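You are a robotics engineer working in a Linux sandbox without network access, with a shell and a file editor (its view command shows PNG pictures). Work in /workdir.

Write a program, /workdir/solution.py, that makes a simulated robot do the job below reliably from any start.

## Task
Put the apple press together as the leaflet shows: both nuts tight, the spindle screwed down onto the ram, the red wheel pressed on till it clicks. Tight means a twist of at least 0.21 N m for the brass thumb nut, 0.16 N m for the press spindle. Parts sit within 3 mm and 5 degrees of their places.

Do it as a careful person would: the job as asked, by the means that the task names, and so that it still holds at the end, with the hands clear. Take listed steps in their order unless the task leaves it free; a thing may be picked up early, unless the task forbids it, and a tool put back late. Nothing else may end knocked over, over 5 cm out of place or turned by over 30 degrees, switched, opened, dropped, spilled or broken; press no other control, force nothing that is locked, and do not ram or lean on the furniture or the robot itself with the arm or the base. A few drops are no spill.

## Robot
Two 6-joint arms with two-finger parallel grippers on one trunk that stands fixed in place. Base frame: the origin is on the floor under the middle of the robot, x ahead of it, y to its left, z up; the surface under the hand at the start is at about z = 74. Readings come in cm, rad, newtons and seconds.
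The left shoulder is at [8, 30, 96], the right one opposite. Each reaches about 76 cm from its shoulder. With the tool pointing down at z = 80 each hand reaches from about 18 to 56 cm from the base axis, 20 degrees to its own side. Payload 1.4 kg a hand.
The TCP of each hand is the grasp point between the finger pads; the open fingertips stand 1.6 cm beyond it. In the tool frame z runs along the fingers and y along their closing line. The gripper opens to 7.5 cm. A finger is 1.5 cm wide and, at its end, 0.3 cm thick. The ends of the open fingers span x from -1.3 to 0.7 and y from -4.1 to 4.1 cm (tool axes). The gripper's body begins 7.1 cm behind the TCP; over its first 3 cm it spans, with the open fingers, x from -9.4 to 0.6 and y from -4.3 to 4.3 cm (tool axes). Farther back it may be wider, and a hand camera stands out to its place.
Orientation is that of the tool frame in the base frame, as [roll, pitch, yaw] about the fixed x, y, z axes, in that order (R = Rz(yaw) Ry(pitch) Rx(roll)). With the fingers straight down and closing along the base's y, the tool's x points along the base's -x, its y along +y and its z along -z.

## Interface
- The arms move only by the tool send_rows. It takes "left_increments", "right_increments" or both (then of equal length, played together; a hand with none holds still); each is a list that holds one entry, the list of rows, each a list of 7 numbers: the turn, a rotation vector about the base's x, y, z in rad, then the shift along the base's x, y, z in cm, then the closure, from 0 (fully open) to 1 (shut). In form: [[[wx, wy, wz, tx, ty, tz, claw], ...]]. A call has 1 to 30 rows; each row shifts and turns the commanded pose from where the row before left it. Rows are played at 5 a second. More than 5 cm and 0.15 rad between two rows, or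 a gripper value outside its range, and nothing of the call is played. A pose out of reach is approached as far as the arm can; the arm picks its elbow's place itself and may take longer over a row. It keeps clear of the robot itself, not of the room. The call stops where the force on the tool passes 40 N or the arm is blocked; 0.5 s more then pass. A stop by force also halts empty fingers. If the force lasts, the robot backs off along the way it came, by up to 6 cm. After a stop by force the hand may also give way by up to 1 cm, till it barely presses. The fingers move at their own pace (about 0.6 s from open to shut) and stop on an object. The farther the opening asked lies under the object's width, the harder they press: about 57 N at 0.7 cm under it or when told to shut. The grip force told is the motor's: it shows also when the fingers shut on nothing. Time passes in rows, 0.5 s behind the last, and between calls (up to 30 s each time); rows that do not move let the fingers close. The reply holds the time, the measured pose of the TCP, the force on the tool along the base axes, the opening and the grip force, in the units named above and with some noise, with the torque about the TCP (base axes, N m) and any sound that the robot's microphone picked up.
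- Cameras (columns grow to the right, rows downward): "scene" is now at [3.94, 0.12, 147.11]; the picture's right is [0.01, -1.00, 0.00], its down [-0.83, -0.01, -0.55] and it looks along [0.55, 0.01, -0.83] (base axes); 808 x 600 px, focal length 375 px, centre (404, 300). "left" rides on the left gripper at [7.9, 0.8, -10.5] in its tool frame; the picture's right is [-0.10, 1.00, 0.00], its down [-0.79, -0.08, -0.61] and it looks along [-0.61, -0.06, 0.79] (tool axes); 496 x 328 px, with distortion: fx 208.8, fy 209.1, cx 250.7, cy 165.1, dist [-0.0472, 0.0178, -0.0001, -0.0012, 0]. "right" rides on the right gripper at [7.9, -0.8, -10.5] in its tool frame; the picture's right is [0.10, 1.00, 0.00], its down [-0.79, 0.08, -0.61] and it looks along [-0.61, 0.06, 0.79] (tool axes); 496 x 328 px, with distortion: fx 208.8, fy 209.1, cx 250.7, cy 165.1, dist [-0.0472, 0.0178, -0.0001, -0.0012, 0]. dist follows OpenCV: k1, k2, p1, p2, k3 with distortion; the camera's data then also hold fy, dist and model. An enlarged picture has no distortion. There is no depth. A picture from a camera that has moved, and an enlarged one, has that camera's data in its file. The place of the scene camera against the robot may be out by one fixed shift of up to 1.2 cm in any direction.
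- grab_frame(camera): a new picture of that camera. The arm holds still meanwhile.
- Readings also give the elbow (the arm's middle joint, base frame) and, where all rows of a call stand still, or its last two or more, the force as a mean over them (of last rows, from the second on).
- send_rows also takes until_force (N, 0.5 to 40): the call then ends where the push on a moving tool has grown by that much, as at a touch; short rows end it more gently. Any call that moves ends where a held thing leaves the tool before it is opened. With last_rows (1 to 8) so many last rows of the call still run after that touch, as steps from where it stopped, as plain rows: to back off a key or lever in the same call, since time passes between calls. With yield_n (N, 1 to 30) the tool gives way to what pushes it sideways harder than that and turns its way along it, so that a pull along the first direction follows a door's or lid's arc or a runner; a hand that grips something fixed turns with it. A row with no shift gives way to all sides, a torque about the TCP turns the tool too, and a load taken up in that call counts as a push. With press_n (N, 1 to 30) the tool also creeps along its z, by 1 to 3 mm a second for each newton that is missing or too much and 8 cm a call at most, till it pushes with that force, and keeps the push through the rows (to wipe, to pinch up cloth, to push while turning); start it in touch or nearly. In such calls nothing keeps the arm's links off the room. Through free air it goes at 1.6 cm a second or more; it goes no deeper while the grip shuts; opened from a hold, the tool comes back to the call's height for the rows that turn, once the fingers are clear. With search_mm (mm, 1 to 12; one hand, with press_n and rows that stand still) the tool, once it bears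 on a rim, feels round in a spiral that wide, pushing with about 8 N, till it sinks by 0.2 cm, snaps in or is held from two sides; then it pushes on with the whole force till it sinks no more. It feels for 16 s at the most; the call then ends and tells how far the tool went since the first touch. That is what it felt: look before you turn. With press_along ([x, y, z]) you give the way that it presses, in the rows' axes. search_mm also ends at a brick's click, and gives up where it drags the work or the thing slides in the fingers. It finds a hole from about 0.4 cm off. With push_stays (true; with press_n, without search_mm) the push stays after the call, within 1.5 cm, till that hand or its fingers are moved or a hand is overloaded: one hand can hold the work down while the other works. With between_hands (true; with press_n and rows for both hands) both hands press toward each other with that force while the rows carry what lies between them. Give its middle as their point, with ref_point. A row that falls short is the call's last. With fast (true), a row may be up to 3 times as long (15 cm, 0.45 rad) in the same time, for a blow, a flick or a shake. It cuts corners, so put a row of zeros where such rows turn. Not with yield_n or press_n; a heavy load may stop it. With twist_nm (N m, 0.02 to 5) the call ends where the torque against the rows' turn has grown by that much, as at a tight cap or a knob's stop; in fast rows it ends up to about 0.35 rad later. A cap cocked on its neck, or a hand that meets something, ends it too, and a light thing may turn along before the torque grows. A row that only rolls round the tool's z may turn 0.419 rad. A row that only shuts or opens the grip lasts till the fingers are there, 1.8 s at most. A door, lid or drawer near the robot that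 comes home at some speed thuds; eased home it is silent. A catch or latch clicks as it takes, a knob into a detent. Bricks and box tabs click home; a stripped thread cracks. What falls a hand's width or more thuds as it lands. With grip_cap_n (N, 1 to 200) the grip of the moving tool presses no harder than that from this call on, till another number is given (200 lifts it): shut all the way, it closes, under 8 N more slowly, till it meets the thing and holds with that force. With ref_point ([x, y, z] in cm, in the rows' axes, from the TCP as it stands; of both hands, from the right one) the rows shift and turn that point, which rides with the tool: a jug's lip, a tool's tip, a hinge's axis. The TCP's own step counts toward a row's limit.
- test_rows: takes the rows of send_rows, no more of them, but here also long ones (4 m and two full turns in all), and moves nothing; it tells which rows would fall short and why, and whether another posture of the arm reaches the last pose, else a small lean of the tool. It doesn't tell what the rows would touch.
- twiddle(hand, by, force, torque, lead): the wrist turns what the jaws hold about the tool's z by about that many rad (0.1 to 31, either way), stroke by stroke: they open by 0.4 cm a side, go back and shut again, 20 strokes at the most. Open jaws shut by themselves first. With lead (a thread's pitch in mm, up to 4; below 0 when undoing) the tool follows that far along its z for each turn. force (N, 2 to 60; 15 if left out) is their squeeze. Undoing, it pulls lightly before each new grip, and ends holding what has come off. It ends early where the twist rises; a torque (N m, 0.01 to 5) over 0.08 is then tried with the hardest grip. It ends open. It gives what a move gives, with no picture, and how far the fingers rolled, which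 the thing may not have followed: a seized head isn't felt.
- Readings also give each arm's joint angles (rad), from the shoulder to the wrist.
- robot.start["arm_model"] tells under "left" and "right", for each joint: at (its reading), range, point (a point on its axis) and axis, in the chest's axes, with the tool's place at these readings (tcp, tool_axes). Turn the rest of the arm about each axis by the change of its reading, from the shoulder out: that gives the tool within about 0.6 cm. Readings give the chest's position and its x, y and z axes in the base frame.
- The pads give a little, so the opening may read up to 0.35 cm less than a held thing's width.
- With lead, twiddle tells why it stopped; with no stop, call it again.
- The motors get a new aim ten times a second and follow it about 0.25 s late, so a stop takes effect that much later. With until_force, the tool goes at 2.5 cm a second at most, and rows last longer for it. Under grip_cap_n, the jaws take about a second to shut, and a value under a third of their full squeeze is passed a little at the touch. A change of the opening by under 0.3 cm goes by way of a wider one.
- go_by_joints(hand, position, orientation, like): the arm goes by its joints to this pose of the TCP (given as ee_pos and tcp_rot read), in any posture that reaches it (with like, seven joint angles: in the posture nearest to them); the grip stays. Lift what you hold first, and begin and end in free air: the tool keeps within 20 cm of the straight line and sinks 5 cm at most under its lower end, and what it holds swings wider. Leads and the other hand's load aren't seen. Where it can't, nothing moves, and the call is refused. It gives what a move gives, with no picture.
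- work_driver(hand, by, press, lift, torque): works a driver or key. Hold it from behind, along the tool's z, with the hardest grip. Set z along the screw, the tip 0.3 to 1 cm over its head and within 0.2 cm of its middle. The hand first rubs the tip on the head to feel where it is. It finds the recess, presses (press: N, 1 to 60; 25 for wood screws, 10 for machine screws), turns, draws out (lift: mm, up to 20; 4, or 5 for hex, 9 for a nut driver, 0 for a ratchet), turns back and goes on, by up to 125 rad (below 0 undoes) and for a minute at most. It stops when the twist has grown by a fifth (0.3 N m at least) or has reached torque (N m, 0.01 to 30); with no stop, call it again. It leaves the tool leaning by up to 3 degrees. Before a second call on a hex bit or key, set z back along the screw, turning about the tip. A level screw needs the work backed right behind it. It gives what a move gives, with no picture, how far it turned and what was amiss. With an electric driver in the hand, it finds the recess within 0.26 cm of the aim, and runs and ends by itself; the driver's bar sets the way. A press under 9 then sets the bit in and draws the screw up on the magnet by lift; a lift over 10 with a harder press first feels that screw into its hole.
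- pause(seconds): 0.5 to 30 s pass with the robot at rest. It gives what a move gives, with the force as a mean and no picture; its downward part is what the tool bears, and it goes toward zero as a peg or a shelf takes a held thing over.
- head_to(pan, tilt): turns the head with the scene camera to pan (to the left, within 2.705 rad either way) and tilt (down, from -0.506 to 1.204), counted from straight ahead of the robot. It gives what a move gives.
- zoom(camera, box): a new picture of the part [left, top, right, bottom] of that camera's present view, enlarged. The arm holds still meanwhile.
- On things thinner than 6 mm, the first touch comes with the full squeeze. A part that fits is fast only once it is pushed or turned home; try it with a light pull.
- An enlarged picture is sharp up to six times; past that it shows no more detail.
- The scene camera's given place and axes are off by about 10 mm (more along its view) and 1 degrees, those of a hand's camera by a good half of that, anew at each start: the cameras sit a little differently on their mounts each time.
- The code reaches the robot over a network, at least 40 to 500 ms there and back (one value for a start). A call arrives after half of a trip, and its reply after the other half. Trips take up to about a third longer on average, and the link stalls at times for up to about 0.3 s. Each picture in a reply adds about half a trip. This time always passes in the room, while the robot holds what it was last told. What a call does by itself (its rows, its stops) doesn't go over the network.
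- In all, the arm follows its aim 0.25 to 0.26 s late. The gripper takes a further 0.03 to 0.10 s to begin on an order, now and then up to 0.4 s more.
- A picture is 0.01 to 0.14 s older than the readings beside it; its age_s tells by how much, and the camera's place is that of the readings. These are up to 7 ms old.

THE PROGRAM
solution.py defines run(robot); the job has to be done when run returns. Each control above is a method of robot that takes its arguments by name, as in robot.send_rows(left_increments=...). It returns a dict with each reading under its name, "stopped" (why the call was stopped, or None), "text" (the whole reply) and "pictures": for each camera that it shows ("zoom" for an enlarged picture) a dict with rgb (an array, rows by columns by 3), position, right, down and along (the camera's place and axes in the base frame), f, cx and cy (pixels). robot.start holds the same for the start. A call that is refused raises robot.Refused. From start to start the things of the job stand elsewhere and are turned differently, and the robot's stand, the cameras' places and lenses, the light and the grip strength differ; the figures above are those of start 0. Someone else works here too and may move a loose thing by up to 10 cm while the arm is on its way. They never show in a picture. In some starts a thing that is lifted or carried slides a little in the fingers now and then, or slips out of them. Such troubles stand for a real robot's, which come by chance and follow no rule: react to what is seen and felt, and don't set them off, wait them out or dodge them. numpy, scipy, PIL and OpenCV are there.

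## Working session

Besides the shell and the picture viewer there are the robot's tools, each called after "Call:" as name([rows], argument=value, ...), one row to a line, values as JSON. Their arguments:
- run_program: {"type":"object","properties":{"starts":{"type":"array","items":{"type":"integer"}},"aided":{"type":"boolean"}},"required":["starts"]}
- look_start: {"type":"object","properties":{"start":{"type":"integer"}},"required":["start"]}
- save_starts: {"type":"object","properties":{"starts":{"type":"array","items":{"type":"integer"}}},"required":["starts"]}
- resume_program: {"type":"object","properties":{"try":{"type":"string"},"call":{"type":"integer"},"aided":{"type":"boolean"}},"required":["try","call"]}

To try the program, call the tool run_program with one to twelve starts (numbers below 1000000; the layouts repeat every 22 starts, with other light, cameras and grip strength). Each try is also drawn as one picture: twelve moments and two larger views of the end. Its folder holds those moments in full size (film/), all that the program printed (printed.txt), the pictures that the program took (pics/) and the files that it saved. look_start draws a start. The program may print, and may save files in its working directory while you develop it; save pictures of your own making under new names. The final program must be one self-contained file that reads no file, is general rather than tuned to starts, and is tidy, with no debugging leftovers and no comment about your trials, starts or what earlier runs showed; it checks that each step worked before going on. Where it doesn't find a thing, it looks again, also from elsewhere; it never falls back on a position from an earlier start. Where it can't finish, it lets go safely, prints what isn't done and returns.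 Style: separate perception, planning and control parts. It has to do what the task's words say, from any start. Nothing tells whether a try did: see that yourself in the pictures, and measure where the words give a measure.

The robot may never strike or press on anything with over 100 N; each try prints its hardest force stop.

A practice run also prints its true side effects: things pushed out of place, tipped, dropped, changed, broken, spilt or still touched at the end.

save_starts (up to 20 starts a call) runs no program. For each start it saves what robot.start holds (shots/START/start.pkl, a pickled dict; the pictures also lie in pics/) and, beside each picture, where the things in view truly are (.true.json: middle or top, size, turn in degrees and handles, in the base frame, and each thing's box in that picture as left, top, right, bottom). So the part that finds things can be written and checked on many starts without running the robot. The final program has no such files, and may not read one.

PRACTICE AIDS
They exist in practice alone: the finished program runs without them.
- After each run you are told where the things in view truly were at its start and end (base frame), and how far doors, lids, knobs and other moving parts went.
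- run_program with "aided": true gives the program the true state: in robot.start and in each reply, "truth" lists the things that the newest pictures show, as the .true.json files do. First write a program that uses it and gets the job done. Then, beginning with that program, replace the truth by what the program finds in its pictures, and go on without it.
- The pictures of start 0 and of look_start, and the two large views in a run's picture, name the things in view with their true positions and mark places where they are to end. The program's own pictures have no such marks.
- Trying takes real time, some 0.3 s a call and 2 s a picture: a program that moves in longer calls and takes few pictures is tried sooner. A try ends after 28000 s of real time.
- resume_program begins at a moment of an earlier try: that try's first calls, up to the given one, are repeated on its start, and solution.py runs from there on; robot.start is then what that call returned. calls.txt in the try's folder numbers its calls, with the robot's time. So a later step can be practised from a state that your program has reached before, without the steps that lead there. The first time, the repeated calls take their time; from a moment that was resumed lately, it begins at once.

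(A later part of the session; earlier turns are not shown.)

```bash
cd /workdir; cat src/40_edges.py src/50_models.py
```

```text
# =============================================================================
# Perception: fitting the models' edges to pictures
# =============================================================================

def ramp(value, low, high):
    return np.clip((value - low) / (high - low), 0, 1)


def material_odds(rgb):
    """How well each colour suits each material (first axis), from 0 to 1."""
    r, g, b = np.moveaxis(rgb, -1, 0)
    value = np.maximum(np.maximum(r, g), b)
    coloured = ramp((r - b) / (value + 0.06), 0.15, 0.3)
    yellowish = ramp((g - b) / np.maximum(r - b, 0.02), 0.2, 0.36)
    dark = ramp(value, 0.42, 0.24) * (1 - coloured)
    wood = coloured * yellowish
    red = np.maximum(coloured * (1 - yellowish), ramp(value, 0.14, 0.08))
    return np.stack([red, wood, np.maximum(wood, 0.5 * dark), 1 - 0.85 * coloured, np.maximum(dark, ramp(value, 0.3, 0.15)),
                     dark, (1 - coloured) * ramp(value, 0.1, 0.3), np.full_like(r, 0.8)])


class Camera(Body):
    """A camera, with the gains that make the table look plain grey in its pictures."""

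    def __init__(self, name, picture, where, parent=None):
        super().__init__(name, [], where, parent, spread(0.7, 0.7))
        self.f, self.centre = picture["f"], np.array([picture["cx"], picture["cy"]])
        self.size = np.array(np.shape(picture["rgb"])[1::-1], float)
        self.gain = np.ones(3)

    def frame_round(self, points, border, zoom):
        """The box to enlarge, by zoom at the most, so as to see some points with a border in cm."""
        seen = apply(inv(self.pose), points)
        pixels = np.vstack([(seen[:, :2] + sign * border) * self.f / np.maximum(seen[:, 2:], 3) for sign in (-1, 1)])
        low, high = (np.clip(corner + self.centre, 0, self.size) for corner in (pixels.min(0), pixels.max(0)))
        half = np.clip(np.max((high - low) / self.size), 1 / zoom, 1) * self.size / 2
        middle = np.clip((low + high) / 2, half, self.size - half)
        return [*(middle - half), *(middle + half)]

    def balance(self, view, table_points):
        colours = view.sample(view.project(table_points[view.shows(table_points)])[0][None])[0]
        change = 0.76 / np.median(colours[colours.sum(1) >= np.percentile(colours.sum(1), 40)], 0)
        self.gain = self.gain * change
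        view.image *= change.astype(np.float32)


def camera_pose(picture):
    u, _, vt = np.linalg.svd(np.column_stack([picture["right"], picture["down"], picture["along"]]))
    return pose(picture["position"], u @ vt)


class View:
    """One picture without distortion, and the camera body that it was taken from."""

    def __init__(self, picture, camera):
        self.image = np.asarray(picture["rgb"], np.float32) * (camera.gain / 255).astype(np.float32)
        self.f = float(picture["f"])
        self.centre = np.array([picture["cx"], picture["cy"]], float) - 0.5
        self.size = np.array(self.image.shape[1::-1])
        self.camera = camera

    def project(self, points):
        """Pixels and depths of points."""
        p = apply(inv(self.camera.pose), points)
        return self.centre + self.f * p[..., :2] / np.maximum(p[..., 2:], 1e-3), p[..., 2]

    def rays(self, pixels):
        flat = (np.asarray(pixels, float) - self.centre) / self.f
        return unit(np.concatenate([flat, np.ones(flat.shape[:-1] + (1,))], -1)) @ self.camera.pose[:3, :3].T

    def on_plane(self, pixels, height):
        eye, rays = self.camera.position, self.rays(pixels)
        return eye + rays * ((height - eye[2]) / np.minimum(rays[..., 2], -1e-3))[..., None]

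    def shows(self, points, border=4):
        pixels, depth = self.project(points)
        return (depth > 2) & np.all((pixels > border) & (pixels < self.size - 1 - border), -1)

    def sample(self, pixels):
        flat = pixels.reshape(len(pixels), -1, 2).astype(np.float32)
        colours = cv2.remap(self.image, flat[..., 0], flat[..., 1], cv2.INTER_LINEAR, borderMode=cv2.BORDER_REPLICATE)
        return colours.reshape(pixels.shape[:-1] + (3,))


def cast(bodies, eye, rays):
    """Distance, material, normal and body number of what each ray meets first."""
    depth, material = np.full(len(rays), np.inf), np.full(len(rays), ROOM)
    normal, owner = np.zeros((len(rays), 3)), np.full(len(rays), -1)
    for number, body in enumerate(bodies):
        if not body.solids:
            continue
        where = body.pose
        local_eye, local_rays = apply(inv(where), eye), rays @ where[:3, :3]
        offsets = np.array([s.centre for s in body.solids]) - local_eye
        limits = np.sum(offsets ** 2, 1) - np.array([s.reach for s in body.solids]) ** 2
        near = (local_rays @ offsets.T > np.sqrt(np.maximum(limits, 0))) | (limits < 0)
        for k in np.flatnonzero(near.any(0)):
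            chosen = np.flatnonzero(near[:, k])
            t, normals = body.solids[k].hit(local_eye, local_rays[chosen])
            first = t < depth[chosen]
            chosen = chosen[first]
            depth[chosen], normal[chosen] = t[first], normals[first] @ where[:3, :3].T
            material[chosen], owner[chosen] = body.solids[k].material, number
    return depth, material, normal, owner


class Edges:
    """The edge points of some bodies that a view should show, with what lies on their two sides."""

    def __init__(self, view, targets, bodies, spacing):
        eye = view.camera.position
        pieces = []
        for number, body in enumerate(targets):
            where = body.pose
            local_eye = apply(inv(where), eye)
            for solid in body.solids:
                step = max(spacing * np.linalg.norm(solid.centre - local_eye) / view.f, 0.15)
                p, t, insets = solid.edges(local_eye, step)
                pieces.append((apply(where, p), t @ where[:3, :3].T, insets @ where[:3, :3].T, np.full(len(p), number)))
        points, tangents, insets, owner = map(np.concatenate, zip(*pieces))
        sight = unit(points - eye)
        keep = np.flatnonzero(view.shows(points) & (np.abs(np.sum(sight * tangents, 1)) < 0.98))
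        length = np.linalg.norm(points[keep] - eye, axis=1)
        keep = keep[cast(bodies, eye, sight[keep])[0] > length - 0.08]
        across = unit(np.cross(sight[keep], tangents[keep]))
        sides = [cast(bodies, eye, unit(sight[keep] + sign * 1.6 / view.f * across)) for sign in (-1, 1)]
        (depth_a, material_a, normal_a, _), (depth_b, material_b, normal_b, _) = sides
        length = np.linalg.norm(points[keep] - eye, axis=1)
        gap = np.abs(np.minimum(depth_a, 1e3) - np.minimum(depth_b, 1e3))
        real = (material_a != material_b) | (np.sum(normal_a * normal_b, 1) < 0.6) | (gap > 1.5)
        real &= np.minimum(depth_a, depth_b) > length - 1.2
        keep = keep[real]
        self.points, self.owner = points[keep] + insets[keep], owner[keep]
        self.materials = np.stack([material_a[real], material_b[real]], 1)
        self.pixels, self.depth = view.project(self.points)
        along = unit(view.project(self.points + 0.01 * tangents[keep])[0] - self.pixels)
        self.normals = along[:, ::-1] * (1, -1)
        ahead = view.project(self.points + 0.01 * across[real])[0] - self.pixels
        self.normals *= np.sign(np.sum(ahead * self.normals, 1))[:, None]
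        scale = view.f / self.depth[:, None]
        slant = np.sum(self.normals * (self.pixels - view.centre), 1, keepdims=True) / view.f
        self.gradient = (scale * np.hstack([self.normals, -slant])) @ view.camera.pose[:3, :3].T

    def search(self, view, reach, count=4):
        """Offsets and weights of the likeliest picture edges across each point, within its reach in pixels."""
        widest = int(np.max(reach))
        steps = np.arange(-widest - 3, widest + 4)
        line = self.pixels[:, None] + steps[:, None] * self.normals[:, None]
        along = 1.3 * self.normals[:, None, ::-1] * (1, -1)
        colours = (view.sample(line - along) + view.sample(line) + view.sample(line + along)) / 3
        change = np.linalg.norm(colours[:, 2:] - colours[:, :-2], axis=-1)
        before, middle, after = change[:, 1:-3], change[:, 2:-2], change[:, 3:-1]
        odds = material_odds(colours)
        rows = np.arange(len(line))
        first, second = odds[self.materials[:, 0], rows], odds[self.materials[:, 1], rows]
        suits = (0.04 + 0.96 * np.maximum(first[:, :-6], first[:, 1:-5])) \
            * (0.04 + 0.96 * np.maximum(second[:, 6:], second[:, 5:-1]))
        faint = 0.03 + 0.05 * colours[:, 3:-3].mean(-1)
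        inside = np.all((line[:, 3:-3] > 1) & (line[:, 3:-3] < view.size - 2), -1) \
            & (np.abs(steps[3:-3]) <= np.reshape(reach, (-1, 1)))
        weight = middle ** 2 / (middle ** 2 + (2 * faint) ** 2) * suits * inside \
            * ((middle >= before) & (middle > after) & (middle > 0.6 * faint))
        offset = steps[3:-3] + 0.5 * (before - after) / np.minimum(before - 2 * middle + after, -1e-6)
        best = np.argsort(-weight, 1)[:, :count]
        weights = np.take_along_axis(weight, best, 1)
        return np.where(weights > 0, np.take_along_axis(offset, best, 1), 0), weights


class Fit:
    """Moves the free bodies, within their covariances, till the targets' edges meet those in the views."""

    OUTLIER = 0.06
    REDUNDANCY = 6.0

    def __init__(self, views, targets, bodies, free, passes=3, seek=True):
        self.views, self.targets, self.bodies, self.free = views, targets, bodies, free
        self.start = [body.local for body in free]
        self.root = block_diag(*[np.linalg.cholesky(body.cov + 1e-12 * np.eye(6)) for body in free])
        self.state = np.zeros(len(self.root))
        self.cov = np.eye(len(self.root))
        self.support = {body: 0.0 for body in targets}
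        self.seen = {body: 0 for body in targets}
        self.random = np.random.default_rng(0)
        doubt = np.eye(len(self.root)) * seek
        for turn in range(passes):
            if not self._measure(doubt, 9 if turn == 0 else 6):
                break
            self.state = self._seek(doubt) if seek and turn == 0 else self._settle(self.state, (3, 2, 1.4, 1, 1, 1))
            self._place()
            self._judge()
            doubt = 4 * self.cov + 0.01 * seek * np.eye(len(self.root))

    def _measure(self, doubt, spacing):
        """Linearise every edge point's offset and look for picture edges near it."""
        parts = []
        for view in self.views:
            edges = Edges(view, self.targets, self.bodies, spacing)
            if len(edges.points) < 3:
                continue
            jacobian = np.hstack([self._slopes(view, edges, body) for body in self.free]) @ self.root
            deviation = np.sqrt(np.sum(jacobian @ doubt * jacobian, 1))
            reach = np.clip(3 * np.minimum(deviation, np.percentile(deviation, 96)) + 3, 5, 90)
            offsets, weights = edges.search(view, reach, 7 if reach.max() > 12 else 3)
            noise = np.hypot(0.5, 0.025 * view.f / edges.depth)
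            parts.append((jacobian, offsets + (jacobian @ self.state)[:, None], weights, noise, edges.owner))
        if parts:
            width = max(part[1].shape[1] for part in parts)
            self.jacobian, self.noise, self.owner = (np.concatenate([p[k] for p in parts]) for k in (0, 3, 4))
            self.offsets, self.weights = (
                np.vstack([np.pad(p[k], ((0, 0), (0, width - p[k].shape[1]))) for p in parts]) for k in (1, 2))
        return bool(parts)

    def _slopes(self, view, edges, body):
        moves = np.array([body in target.lineage() for target in self.targets], float)[edges.owner]
        moves -= body in view.camera.lineage()
        axes = np.eye(3) if body.parent is None else body.parent.pose[:3, :3]
        turning = np.cross(edges.points - body.position, edges.gradient)
        return moves[:, None] * np.hstack([turning @ axes, edges.gradient @ axes])

    def _matches(self, state, width):
        errors = self.offsets - (self.jacobian @ state)[:, None]
        return errors, self.weights * np.exp(-0.5 * (errors / width[:, None]) ** 2)

    def _score(self, state):
        matches = self._matches(state, 1.5 * self.noise)[1].max(1)
        return np.sum(np.log1p(matches / self.OUTLIER)) / self.REDUNDANCY - 0.5 * state @ state

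    def _settle(self, state, widths):
        for width in widths:
            sigma = self.noise * width
            errors, matches = self._matches(state, 1.5 * sigma)
            shares = matches / (self.OUTLIER + matches.sum(1, keepdims=True)) / (sigma ** 2 * self.REDUNDANCY)[:, None]
            self.information = (self.jacobian.T * shares.sum(1)) @ self.jacobian + np.eye(len(state))
            state = state + np.linalg.solve(self.information, self.jacobian.T @ np.sum(shares * errors, 1) - state)
        return state

    def _seek(self, doubt):
        """Try many states at random, and settle the most promising ones."""
        rows = self.random.permutation(len(self.noise))[:300]
        jacobian, offsets, weights = self.jacobian[rows], self.offsets[rows], self.weights[rows]
        width = np.maximum(0.2 * np.linalg.norm(jacobian, axis=1), 1.5 * self.noise[rows])
        states = self.random.standard_normal((1200, len(self.state))) * self.random.uniform(0.4, 1.4, (1200, 1))
        for shrink in (0.25, 0.12, 0):
            errors = ((offsets - (states @ jacobian.T)[..., None]) / width[:, None]).astype(np.float32)
            scores = np.log1p((weights * np.exp(-0.5 * errors ** 2)).max(2) / 0.2).sum(1) - 0.5 * np.sum(states ** 2, 1)
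            best = states[np.argsort(-scores)[:12]]
            states = np.vstack([best, np.repeat(best, 30, 0) + shrink * self.random.standard_normal((360, len(doubt)))])
            width = np.maximum(0.6 * width, 1.5 * self.noise[rows])
        coarse = max(np.median(width / self.noise[rows]), 2)
        schedule = np.concatenate([np.geomspace(coarse, 1, 8), [1, 1]])
        settled = [self._settle(state, schedule) for state in [self.state, *best[:8]]]
        return self._scan(self._settle(max(settled, key=self._score), (1,)))

    def _scan(self, state):
        """Search along the directions that mostly unmatched edges would tell about, such as a stave's length."""
        possible = (self.jacobian.T / (self.REDUNDANCY * self.noise ** 2)) @ self.jacobian + np.eye(len(state))
        for direction in unit(eigh(possible, self.information)[1].T[:-3:-1]):
            line = state + np.outer(np.linspace(-3, 3, 61), direction)
            state = self._settle(max(line, key=self._score), (1.5, 1, 1))
        return state

    def _place(self):
        for body, start, step in zip(self.free, self.start, (self.root @ self.state).reshape(-1, 6)):
            body.local = stepped(start, step)

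    def _judge(self):
        self.cov = np.linalg.inv(self.information)
        found = self._matches(self.state, 2 * self.noise)[1].max(1) > 0.12
        for number, body in enumerate(self.targets):
            own = found[self.owner == number]
            self.seen[body], self.support[body] = int(own.sum()), float(own.sum() / max(len(own), 1))

    def _rows(self, body):
        return self.root[6 * self.free.index(body):][:6]

    def covariance(self, body):
        return self._rows(body) @ self.cov @ self._rows(body).T

    def recall(self, body, local, cov):
        """Take in where a body was seen before, unless it has clearly moved since."""
        miss, trust = step_between(body.local, local), np.linalg.inv(self.covariance(body) + cov)
        if miss @ trust @ miss < 20:
            gain = self.cov @ self._rows(body).T @ trust
            self.state, self.cov = self.state + gain @ miss, self.cov - gain @ self._rows(body) @ self.cov
            self._place()

    def undo(self):
        for body, start in zip(self.free, self.start):
            body.local = start


# =============================================================================
# Shapes of the parts (origin: middle of the underside) and of the grippers
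# =============================================================================

TABLE_TOP = 74.0
RING_TOP, POCKET_FLOOR, POCKET_RADIUS = 6.0, 4.0, 5.6
POST_Y, POST_TOP, STUD_TOP = 10.8, 17.5, 21.7
STAVE_LENGTH, HOOP_HEIGHT, BEAM_HEIGHT, BUSH_TOP = 10.0, 1.6, 2.6, 3.2
RAM_HEIGHT, NUT_HEIGHT, HEX_BOTTOM, HEX_TOP, PIN_TOP = 9.8, 1.7, 7.3, 8.95, 10.3
LEAFLET_LEAN = pose((0, 0, 0.2), rot(Y * 31 * DEG))
LEAFLET_REDS = [(16.3, 4.6), (15.3, 5), (14.3, 4.6), (-12.6, 5.7), (-12.6, 4.2), (-11.9, 5), (-13.3, 5), (-8.9, 6.4), (-8.9, 3.4),
                (-16.3, 6.4), (-16.3, 3.4), (2.6, 8), (0.3, 2.5), (4.8, 3.9), (13.2, 20), (17.9, 21.6), (15.3, 20.5)]
RACK_SLOTS = [(x, y, 0.6) for x in (-5.2, 0, 5.2) for y in (-6.3, -2.1, 2.1, 6.3)]


def press_frame():
    """Tray, spout, feet and posts of the base."""
    solids = [Tube(RED, 8.58, 3.0, 5.2, 8.1), Tube(RED, 8.2, 3.0, 3.6), box(RED, (-11.6, -8.1), (-1.08, 1.08), (3.3, 4.68))]
    for side in (-1, 1):
        at = pose((0, side * POST_Y, 0))
        solids += [Tube(STEEL, 0.79, 3.73, POST_TOP - 0.04, at=at), Tube(STEEL, 0.36, POST_TOP - 0.04, STUD_TOP - 0.04, at=at),
                   box(RED, (-1.85, 1.85), (side * 8.1, side * 12.54), (0, 3.73)),
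                   box(RED, (-6.89, 6.89), (side * 9.29, side * 12.54), (0, 0.63))]
    return solids


def press_ring():
    """The ring of twelve pockets round the steel plate."""
    top, slope, slot = RING_TOP - 0.05, np.tan(15 * DEG), 1.235
    solids = [prism(STEEL, circle(5.08 / np.cos(15 * DEG), 12, 15 * DEG), top - 0.05, top),
              prism(RED, circle(5.07 / np.cos(15 * DEG), 12, 15 * DEG), 3.5, top - 0.05)]
    wall = [(r, side * slope * r) for r in (6.14, 6.76) for side in (-1, 1)]
    wedge = [(slot / slope, slot), (6.16, slot), rot(Z * 30 * DEG) @ (6.16, -slot, 0)]
    for number in range(12):
        solids += [prism(RED, outline, 3.5, top, upright(0, 0, 0, number * 30 * DEG)) for outline in (wall, wedge)]
    return solids


def hoop_solids(material, lip=None):
    top = HOOP_HEIGHT - 0.07
    solids = [Tube(material, 6.61, 0, top, 6.35)]
    solids += [box(material, (side * 6.56, side * 9.0), (-0.48, 0.48), (0, top)) for side in (-1, 1)]
    return solids + ([Tube(material, 6.59, top - 0.1, top - 0.001, lip)] if lip else [])


def beam_solids():
    top = BEAM_HEIGHT - 0.05
    holes = [Tube(BLACK, 0.47, top, top + 0.005, at=pose((side * POST_Y, 0, 0))) for side in (-1, 1)]
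    return [box(WOOD, (-12.8, 12.8), (-1.8, 1.8), (0, top)), Tube(BRASS, 1.48, top, BUSH_TOP - 0.08, 0.775)] + holes


SHAPES = {
    "table": [box(TABLE, (15, 110), (-85, 85), (-4, 0))],
    "press": press_frame() + press_ring(),
    "leaflet": [box(ROOM, (0, 0.3), (-21, 21), (0, 30), LEAFLET_LEAN)],
    "rack": [box(WOOD, (-7.17, 7.17), (-9.24, 9.24), (0, 2.79))],
    "block": [box(WOOD, (-2.2, 2.2), (-2.2, 2.2), (0, 3.3)), Tube(BLACK, 0.65, 3.3, 3.305)],
    "stave": [box(WOOD, (-0.495, 0.495), (-1.18, 1.18), (0.01, STAVE_LENGTH - 0.02), bevel=0.12)],
    "black hoop": hoop_solids(BLACK),
    "flanged hoop": hoop_solids(STEEL, 5.2),
    "ram": [Tube(WOOD, 4.89, 0, 1.4), Tube(WOOD, 1.48, 1.4, 9.2), Tube(BRASS, 1.16, 9.2, RAM_HEIGHT - 0.08)],
    "beam": beam_solids(),
    "nut": [Tube(BRASS, 1.53, 0.54, NUT_HEIGHT - 0.04, 0.44), Tube(BRASS, 0.88, 0.02, 0.54)],
    "spindle": [Tube(STEEL, 0.54, 0, 3.4), Tube(STEEL, 0.68, 3.4, HEX_BOTTOM),
                prism(STEEL, circle(1.38 / np.cos(30 * DEG), 6), HEX_BOTTOM, HEX_TOP - 0.04),
                Tube(STEEL, 0.45, HEX_TOP - 0.04, PIN_TOP - 0.06)],
    "wheel": [Tube(RED, 3.98, 0, 0.79), Tube(RED, 1.59, 0.79, 2.36)],
}
BULK = {"press": press_frame() + [Tube(RED, 6.95, 0, RING_TOP)],
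        "leaflet": [Hull(ROOM, [(x, y, z) for y in (-21.5, 21.5) for x, z in ((-0.7, 0), (15, 26.8), (17, 26.8), (17, 0))])]}
# The least turn about its upright axis after which a thing looks the same; 0 for a round one.
PERIODS = {"press": 360 * DEG, "leaflet": 360 * DEG, "rack": 180 * DEG, "block": 90 * DEG, "stave": 180 * DEG,
           "black hoop": 180 * DEG, "flanged hoop": 180 * DEG, "beam": 180 * DEG, "spindle": 60 * DEG, "ram": 0, "nut": 0, "wheel": 0}
WEIGHTS = {"stave": 0.17, "black hoop": 1.8, "flanged hoop": 2.1, "ram": 1.3, "beam": 2.0, "nut": 0.9, "spindle": 1.5, "wheel": 1.5}

# Cross-sections of a finger: z, inner y, outer y, front x inside and outside, back x.
FINGER = np.array([(1.5, 0.0, 0.288, 0.7, 0.74, -0.49), (-1.0, 0.057, 0.75, 0.91, 0.65, -2.68),
                   (-5.47, 0.38, 2.547, 0.894, 0.69, -6.85), (-6.32, 0.514, 2.35, 0.62, 0.75, -8.7)])
ROLL_AXIS = -4.4
CAMERA_BOX = np.array([9.05, 0.9, -11.95])


def finger_solids(sign):
    sections = [[(front, sign * inner, z), (edge, sign * outer, z), (back, sign * inner, z), (back + 0.03, sign * outer * 0.97, z)]
                for z, inner, outer, front, edge, back in FINGER]
    return [Hull(ROBOT, a + b) for a, b in zip(sections, sections[1:])]


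def carriage_solids(sign, in_front):
    slide = (-1.75, 0.62) if in_front else (-9.4, -7.0)
    return [box(ROBOT, (-8.7, 0.62), (sign * 0.5, sign * 2.35), (-7.5, -6.32)),
            box(ROBOT, slide, (-sign * 3.48, sign * 0.5), (-7.5, -6.32))]


def palm_solids(side):
    return [box(ROBOT, (-9.3, 0.3), (-4.15, 4.15), (-9.0, -7.4)), Tube(ROBOT, 2.85, -19, -9, at=pose((ROLL_AXIS, 0, 0))),
            box(ROBOT, (-9.45, -6.9), (-1.45, 1.45), (-12, -9)),
            Tube(ROBOT, 1.6, -1.6, 1.6, at=pose(CAMERA_BOX * (1, side, 1))),
            rod(np.array([-1, 0.2 * side, -12]), CAMERA_BOX * (1, side, 1), 0.7)]


class Outline:
    """Spheres that stand for a moving thing in clearance checks."""

    def __init__(self, spheres):
        spheres = np.array(spheres, float).reshape(-1, 4)
        self.points, self.radii = spheres[:, :3], spheres[:, 3]

    def __add__(self, other):
        return Outline(np.column_stack([np.vstack([self.points, other.points]), np.append(self.radii, other.radii)]))

    def moved(self, where):
        return Outline(np.column_stack([apply(where, self.points), self.radii]))

    def grown(self, margin):
        return Outline(np.column_stack([self.points, self.radii + margin]))


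def string_of(a, b, radius, spacing):
    """Spheres in a row from a to b."""
    count = int(np.ceil(np.linalg.norm(np.subtract(b, a)) / spacing)) + 1
    return [(*point, radius) for point in np.linspace(a, b, count)]


@functools.lru_cache(maxsize=None)
def gripper_outline(side, width):
    """The gripper at an opening. The parts far from the fingertips carry a wider margin."""
    spheres = []
    for z in (1.38, 0.9, 0.4, -0.1, -0.6, -1.2, -1.9, -2.7, -3.6, -4.5, -5.4, -6.8):
        inner, outer, front, _, back = (np.interp(-z, -FINGER[:, 0], FINGER[:, k]) for k in range(1, 6))
        radius = (outer - inner) / 2
        for sign in (-1, 1):
            y = sign * (width / 2 + inner + radius)
            spheres += string_of((front - 0.7 * radius, y, z), (back + 0.7 * radius, y, z),
                                 radius + 0.04 * max(-z - 1, 0), max(1.3 * radius, 0.45))
    slide = max(4.15, width / 2 + 2.3) - 1.0
    for x in (-8.5, -6.4, -4.4, -2.4, -0.3):
        spheres += string_of((x, -3.2, -8.0), (x, 3.2, -8.0), 1.5, 1.7)
    for x in (-8.5, -0.3):
        spheres += string_of((x, -slide, -7.2), (x, slide, -7.2), 1.3, 1.3)
    camera = CAMERA_BOX * (1, side, 1)
    spheres += string_of((ROLL_AXIS, 0, -11), (ROLL_AXIS, 0, -17), 3.6, 2.1) + [(-8.2, 0, -10.6, 2.6), (*camera, 2.2)]
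    return Outline(spheres + string_of((-1, 0.2 * side, -12), camera, 1.1, 1.3))


@functools.lru_cache(maxsize=None)
def part_outline(kind):
    eye = np.array([0, 0, 1e3])
    points = np.vstack([solid.edges(eye, 0.9)[0] for solid in SHAPES[kind]])
    if kind in ("ram", "spindle"):
        points = np.vstack([points, [sphere[:3] for sphere in string_of((0, 0, 0), (0, 0, 9), 0, 1)]])
    return Outline(np.column_stack([points, np.zeros(len(points))]))
```

```bash
cd /workdir; cat src/55_world.py src/57_search.py src/60_calibration.py
```

```text
# =============================================================================
# The world model
# =============================================================================

STAVE_PLAY = 0.15


class Setback(Exception):
    """A step did not go as planned; it may be tried again after a fresh look."""


class Part(Body):
    """One thing on the table."""

    def __init__(self, kind, where, name=None, cov=None):
        super().__init__(name or kind, SHAPES.get(kind, []), where, cov=cov)
        self.kind = kind
        self.fitted = kind in ("press", "rack", "block", "leaflet")


def distances(body, points, limit):
    """Distance from each point to a body; where it is more than limit, only that is certain."""
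    solids = BULK.get(body.name, body.solids)
    local = apply(inv(body.pose), points)
    low, high = np.min([s.low for s in solids], 0), np.max([s.high for s in solids], 0)
    result = np.maximum(low - local, local - high).max(1)
    near = np.flatnonzero(result < limit)
    if len(near):
        result[near] = np.min([solid.distance(local[near]) for solid in solids], 0)
    return result + (STAVE_PLAY if body.name == "stave" else 0)


def clearance(obstacles, points, radii, enough=3.0):
    """The least gap between the obstacles and each set of spheres (points: sets x spheres x 3)."""
    flat = points.reshape(-1, 3)
    radii = np.broadcast_to(radii, points.shape[:-1]).ravel()
    gaps = np.full(len(flat), float(enough))
    floor = flat[:, 2] - radii - enough
    for body in obstacles:
        middle, reach = body.bounds()
        near = np.flatnonzero(floor < middle[2] + reach[2])
        near = near[np.all(np.abs(flat[near, :2] - middle[:2]) < reach[:2] + (radii[near] + enough)[:, None], 1)]
        if len(near):
            gaps[near] = np.minimum(gaps[near], distances(body, flat[near], radii[near] + enough) - radii[near])
    return gaps.reshape(points.shape[:-1]).min(-1)


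class World:
    """Everything that is known to stand on the table."""

    def __init__(self):
        self.table = Part("table", pose(Z * TABLE_TOP))
        self.parts = []
        self.floor = np.zeros((0, 3))

    def all(self, kind):
        return [part for part in self.parts if part.kind == kind]

    def one(self, kind):
        return next(iter(self.all(kind)), None)

    def obstacles(self, *except_for):
        """The bodies that stand still, that is, are in no hand."""
        return [body for body in self.parts if body.parent is None and body not in except_for]

    def resting_poses(self, kind):
        """Poses in which a part could stand on the open table, other parts not considered."""
        size = np.linalg.norm(part_outline(kind).points[:, :2], axis=1).max() + 1.5
        spots = grid((24, 68), (-60, 60), 4.0)
        rims = (spots[:, None] + circle(size, 12)).reshape(-1, 3)
        spots = spots[(KDTree(self.floor).query(rims)[0] < 1).reshape(len(spots), -1).all(1)]
        return np.array([upright(*spot, yaw) for spot in spots for yaw in np.arange(0, max(PERIODS[kind] - DEG, DEG), 30 * DEG)])


# =============================================================================
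# Perception: finding things anywhere on the table
# =============================================================================

def grid(xs, ys, step, height=TABLE_TOP):
    x, y = np.meshgrid(np.arange(xs[0], xs[1] + 1e-6, step), np.arange(ys[0], ys[1] + 1e-6, step))
    return np.column_stack([x.ravel(), y.ravel(), np.full(x.size, height)])


def disc(radius):
    return cv2.getStructuringElement(cv2.MORPH_ELLIPSE, (2 * radius + 1, 2 * radius + 1))


@functools.lru_cache(maxsize=None)
def marks_of(kind):
    """Points on a thing and the material that a picture from above shows at each."""
    if kind == "leaflet":
        return apply(LEAFLET_LEAN, [(0, y, z) for y, z in LEAFLET_REDS]), np.full(len(LEAFLET_REDS), RED)
    bodies = [Body(kind, SHAPES[kind])] + [Body("stave", SHAPES["stave"], pose(slot)) for slot in RACK_SLOTS if kind == "rack"]
    middle, reach = bodies[0].bounds()
    random = np.random.default_rng(0)
    points, materials = [], []
    for eye in middle + circle(40, 6) + 55 * Z:
        aims = middle + reach * random.uniform(-1, 1, (300, 3))
        if "hoop" in kind:
            aims[:20] = [random.uniform(lug.low, lug.high) for lug in SHAPES[kind][1:3] * 10]
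        rays = unit(aims - eye)
        depth, material = cast(bodies, eye, rays)[:2]
        chosen = np.isfinite(depth) & ((material == RED) | (kind != "press"))
        points.append(eye + rays[chosen] * (depth[chosen, None] + 0.1))
        materials.append(material[chosen])
    order = random.permutation(sum(map(len, points)))[:160]
    return np.vstack(points)[order], np.concatenate(materials)[order]


class Clues:
    """What a view shows of each material that the known bodies don't account for."""

    STEP = 2

    def __init__(self, view):
        self.view = view
        size = tuple(int(n) for n in view.size // self.STEP)
        smooth = cv2.GaussianBlur(view.image.mean(2), (0, 0), 1.1)
        slope = np.hypot(cv2.Sobel(smooth, cv2.CV_32F, 1, 0), cv2.Sobel(smooth, cv2.CV_32F, 0, 1)) / 8
        busy = cv2.resize(ramp(slope, 0.011, 0.022), size, interpolation=cv2.INTER_AREA)
        busy = cv2.morphologyEx(cv2.dilate(busy, disc(1)), cv2.MORPH_CLOSE, disc(3))
        colours = cv2.resize(view.image, size, interpolation=cv2.INTER_AREA)
        self.odds = material_odds(colours)
        self.odds[ROOM] = self.odds[ROBOT] = 1
        self.grey = self.odds[TABLE].copy()
        self.odds[TABLE] *= (1 - busy) * ramp(np.ptp(colours, axis=2), 0.12, 0.07) * ramp(colours.mean(2), 0.35, 0.5)
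        self.shown = self.odds[:BLACK + 1].copy()
        self.shown[STEEL] *= np.maximum(busy, ramp(colours.mean(2), 0.6, 0.5))
        self.depth = np.full(size[::-1], np.inf)
        self.table = self._table_outline()
        self.known = np.where(self.table, TABLE, ROOM)
        self.gains = None

    def _table_outline(self):
        plain = cv2.morphologyEx((self.odds[TABLE] > 0.6).astype(np.uint8), cv2.MORPH_OPEN, disc(4))
        count, labels, sizes, _ = cv2.connectedComponentsWithStats(plain)
        points = grid((38, 80), (-50, 50), 1.5)
        votes = np.bincount(labels[self._cells(points[self.view.shows(points)])[0]], minlength=count)
        votes[0] = 0
        outline = np.zeros_like(plain)
        if votes.any():
            table = np.isin(labels, np.flatnonzero(votes > 0.03 * votes.max()))
            cv2.fillConvexPoly(outline, cv2.convexHull(cv2.findNonZero(table.astype(np.uint8))), 1)
        return outline > 0

    def _cells(self, points):
        pixels, depth = self.view.project(points)
        cells = np.clip((pixels + 0.5) / self.STEP, 0, np.array(self.depth.shape[::-1]) - 1).astype(int)
        return (cells[..., 1], cells[..., 0]), np.where(np.all(np.abs(pixels + 0.5 - (cells + 0.5) * self.STEP) < 2, -1), depth, np.inf)

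    def explain(self, bodies):
        eye, along = self.view.camera.position, self.view.camera.pose[:3, 2]
        for body in bodies:
            (rows, columns), _ = self._cells(corners_of(body))
            window = np.s_[rows.min():rows.max() + 1, columns.min():columns.max() + 1]
            rows, columns = np.mgrid[window]
            rays = self.view.rays((np.column_stack([columns.ravel(), rows.ravel()]) + 0.5) * self.STEP - 0.5)
            depth, material = cast([body], eye, rays)[:2]
            depth = (depth * np.abs(rays @ along)).reshape(rows.shape)
            self.known[window] = np.where(depth < self.depth[window], material.reshape(rows.shape), self.known[window])
            self.depth[window] = np.minimum(depth, self.depth[window])
        self.gains = None

    def gain(self, points, materials):
        """From 1, where a point would explain something new, to -1, where the picture speaks against it."""
        if self.gains is None:
            explained = np.max([cv2.dilate((self.known == m).astype(np.uint8), disc(3)) * odds for m, odds in enumerate(self.odds)], 0)
            standing = np.isfinite(self.depth).astype(np.uint8)
            explained = np.maximum(explained, (cv2.dilate(standing, disc(6)) - standing) * self.grey)
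            self.gains = self.shown * (1 - explained) - 0.8 * (1 - self.shown)
        cells, depth = self._cells(points)
        return np.where((depth > 3) & (depth < self.depth[cells] + 0.3), self.gains[(materials, *cells)], 0)

    def on_table(self, points):
        """Whether some points lie on the table, with nothing unknown on them."""
        cells, depth = self._cells(points)
        plain = (self.odds[TABLE][cells] > 0.5) | (cv2.dilate(np.isfinite(self.depth).astype(np.uint8), disc(6))[cells] > 0)
        return np.isfinite(depth) & self.table[cells] & plain


def likely_poses(clues, kind, rest, places, count):
    """The places and yaws at which a thing, resting in some way, explains the most, with their scores."""
    points, materials = marks_of(kind)
    points = apply(rest, points)
    period = PERIODS[kind] if rest[2, 2] > 0.99 else 2 * np.pi
    size = np.linalg.norm(points[:, :2], axis=1).max()
    yaws = np.arange(0, max(period, 1e-6), np.clip(0.9 / size, 3 * DEG, 30 * DEG))

    def scores(spots, turns, chosen):
        turned_points = np.einsum("nij,pj->npi", rot(np.outer(yaws, Z)), points[chosen]).astype(np.float32)
        where = places[spots, None].astype(np.float32) + turned_points[turns]
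        return sum(clue.gain(where, materials[chosen]).mean(1) for clue in clues)

    spots, turns = (index.ravel() for index in np.mgrid[:len(places), :len(yaws)])
    for used, kept in ((4, 40000), (16, 2000), (160, 2000)):
        score = scores(spots, turns, slice(used))
        best = np.argsort(-score)[:kept]
        spots, turns, score = spots[best], turns[best], score[best]
    found = []
    while len(found) < count and len(score) and score[0] > 0.08:
        found.append((score[0], upright(*places[spots[0]], yaws[turns[0]]) @ rest))
        apart = (np.linalg.norm(places[spots] - places[spots[0]], axis=1) > max(1.2, 0.3 * size)) \
            | (np.abs(wrap(yaws[turns] - yaws[turns[0]], max(period, 1e-6))) > 25 * DEG)
        spots, turns, score = spots[apart], turns[apart], score[apart]
    return found


def resting_spread(part, shift, turn):
    """Covariance of a thing that can only slide and turn on what it stands on."""
    is_round = not PERIODS[part.kind] and tilt_of(part.pose) < 0.1
    return spread((0.05, 0.05, 0 if is_round else turn), (shift, shift, 0.01))


def find(kind, clues, bodies, places, rests=(np.eye(4),), count=4):
    """The best fitting thing of a kind that the clues hold, or None."""
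    guesses = sorted((guess for rest in rests for guess in likely_poses(clues, kind, rest, places, count)), key=lambda g: -g[0])
    best, best_merit = None, 0
    for score, where in guesses[:2 * count]:
        if score < 0.45 * guesses[0][0] or best_merit > 1.25 * score + 0.5:
            break
        part = Part(kind, where)
        part.cov = resting_spread(part, 0.5, 12 if kind == "spindle" else 7)
        fit = Fit([clue.view for clue in clues], [part], bodies + [part], [part], passes=2)
        points, materials = marks_of(kind)
        score = sum(clue.gain(apply(part.pose, points), materials).mean() for clue in clues)
        part.merit = score, fit.support[part], fit.seen[part]
        if score > 0.12 and fit.support[part] > 0.55 and fit.seen[part] > 12 and score + fit.support[part] > best_merit:
            best, best_merit = part, score + fit.support[part]
    return best


# =============================================================================
# Calibration: from the motors' readings to the true pose of a tool
# =============================================================================

class Calibration:
    """A Kalman filter over an arm's errors, fed with what its hand camera sees.

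    Its state holds the joints' offsets, their sag under load and their play,
    an error of the base and of the tool, and a rest that fades as the arm moves.
    """

    OFFSET, SAG, PLAY, BASE, TOOL, REST = (slice(k, k + 6) for k in range(0, 36, 6))
    REST_COV = spread(0.15, 0.08)

    def __init__(self, chain):
        self.chain = chain
        self.state = np.zeros(36)
        self.state[self.PLAY] = -DEG * np.array([0.16, 0.05, 0.05, 0.06, 0.07, 0.04])
        joints = DEG * np.array([2, 2, 2, 3, 3, 3, 0, 0.05, 0.08, 0.4, 0.4, 0, 0.07, 0.04, 0.04, 0.05, 0.05, 0.03])
        self.cov = block_diag(np.diag(joints ** 2), spread((0.5, 0.5, 0), 1.3), spread(0.5, 0.2), self.REST_COV)
        self.usual_load = self.load(np.array([0, 0.4, 1.5, 0.6, 0, 0]))

    def load(self, q):
        """Torque of the arm's own weight at each joint, in N m."""
        points, r = self.chain.frames(q)
        axes = np.array([Z, r[1][:, 1], r[2][:, 1], r[3][:, 1], -r[4][:, 0], r[5][:, 2]])
        centres = np.array([points[0], (points[1] + points[2]) / 2, (points[2] + points[3]) / 2,
                            points[3] + r[3] @ (-3, 0, 5), points[4] + 2 * r[4][:, 2], points[5] + 8 * r[5][:, 2]])
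        weights = np.outer([0, 0.137, 0.098, 0.044, 0.039, 0.069], -Z)
        return np.array([axes[j] @ np.cross(centres[j:] - points[j], weights[j:]).sum(0) for j in range(6)])

    def _mountings(self):
        base, tool = self.state[self.BASE], self.state[self.TOOL]
        return shifted(turned(np.eye(4), base[:3], self.chain.origin), base[3:]), stepped(np.eye(4), tool)

    def forward(self, q):
        """Tool poses at joint angles, without the small errors that depend on load and motion."""
        base, tool = self._mountings()
        return base @ self.chain.forward(q + self.state[self.OFFSET]) @ tool

    def inverse(self, tools):
        """Joint angles for tool poses, and how far they keep from the limits."""
        base, tool = self._mountings()
        q, stretch = self.chain.inverse(inv(base) @ tools @ inv(tool))
        read = q - self.state[self.OFFSET]
        return read, np.minimum(np.minimum(stretch, self.chain.margin(read)), self.chain.margin(q) + 0.02)

    def links(self, q):
        """Shoulder, elbow, wrist and flange, and the rotation of the wrist's link."""
        points, r = self.chain.frames(q + self.state[self.OFFSET])
        return [apply(self._mountings()[0], p) for p in points[1:5]], r[3]

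    def angles(self, read, slack):
        """The angles behind the joints' play; slack tells on which side of it each motor lies."""
        return read + self.state[self.PLAY] * slack

    def tool(self, read, slack):
        q = self.angles(read, slack) + self.state[self.SAG] * (self.load(read) - self.usual_load)
        return stepped(self.forward(q), self.state[self.REST])

    def _slopes(self, read, slack):
        joints = self.chain.jacobian(read + self.state[self.OFFSET])
        tool = self.forward(read)
        base = np.eye(6)
        base[3:, :3] = np.cross(np.eye(3), tool[:3, 3] - self.chain.origin).T
        return np.hstack([joints, joints * (self.load(read) - self.usual_load), joints * slack, base,
                          block_diag(tool[:3, :3], tool[:3, :3]), np.eye(6)])

    def doubt(self, read, slack):
        slopes = self._slopes(read, slack)
        return slopes @ self.cov @ slopes.T

    def fade(self, share):
        """Forget a share of the rest."""
        keep = np.ones(36)
        keep[self.REST] = np.sqrt(1 - share)
        self.state *= keep
        self.cov *= np.outer(keep, keep)
        self.cov[self.REST, self.REST] += share * self.REST_COV

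    def learn(self, read, slack, seen, seen_cov):
        """Take in a tool pose that was fitted with this filter's doubt as its prior."""
        slopes, prior = self._slopes(read, slack), self.doubt(read, slack)
        gain = self.cov @ slopes.T @ np.linalg.inv(prior)
        for _ in range(2):
            self.state += gain @ step_between(self.tool(read, slack), seen)
        self.cov -= gain @ (prior - seen_cov) @ gain.T
        self.cov = (self.cov + self.cov.T) / 2
```

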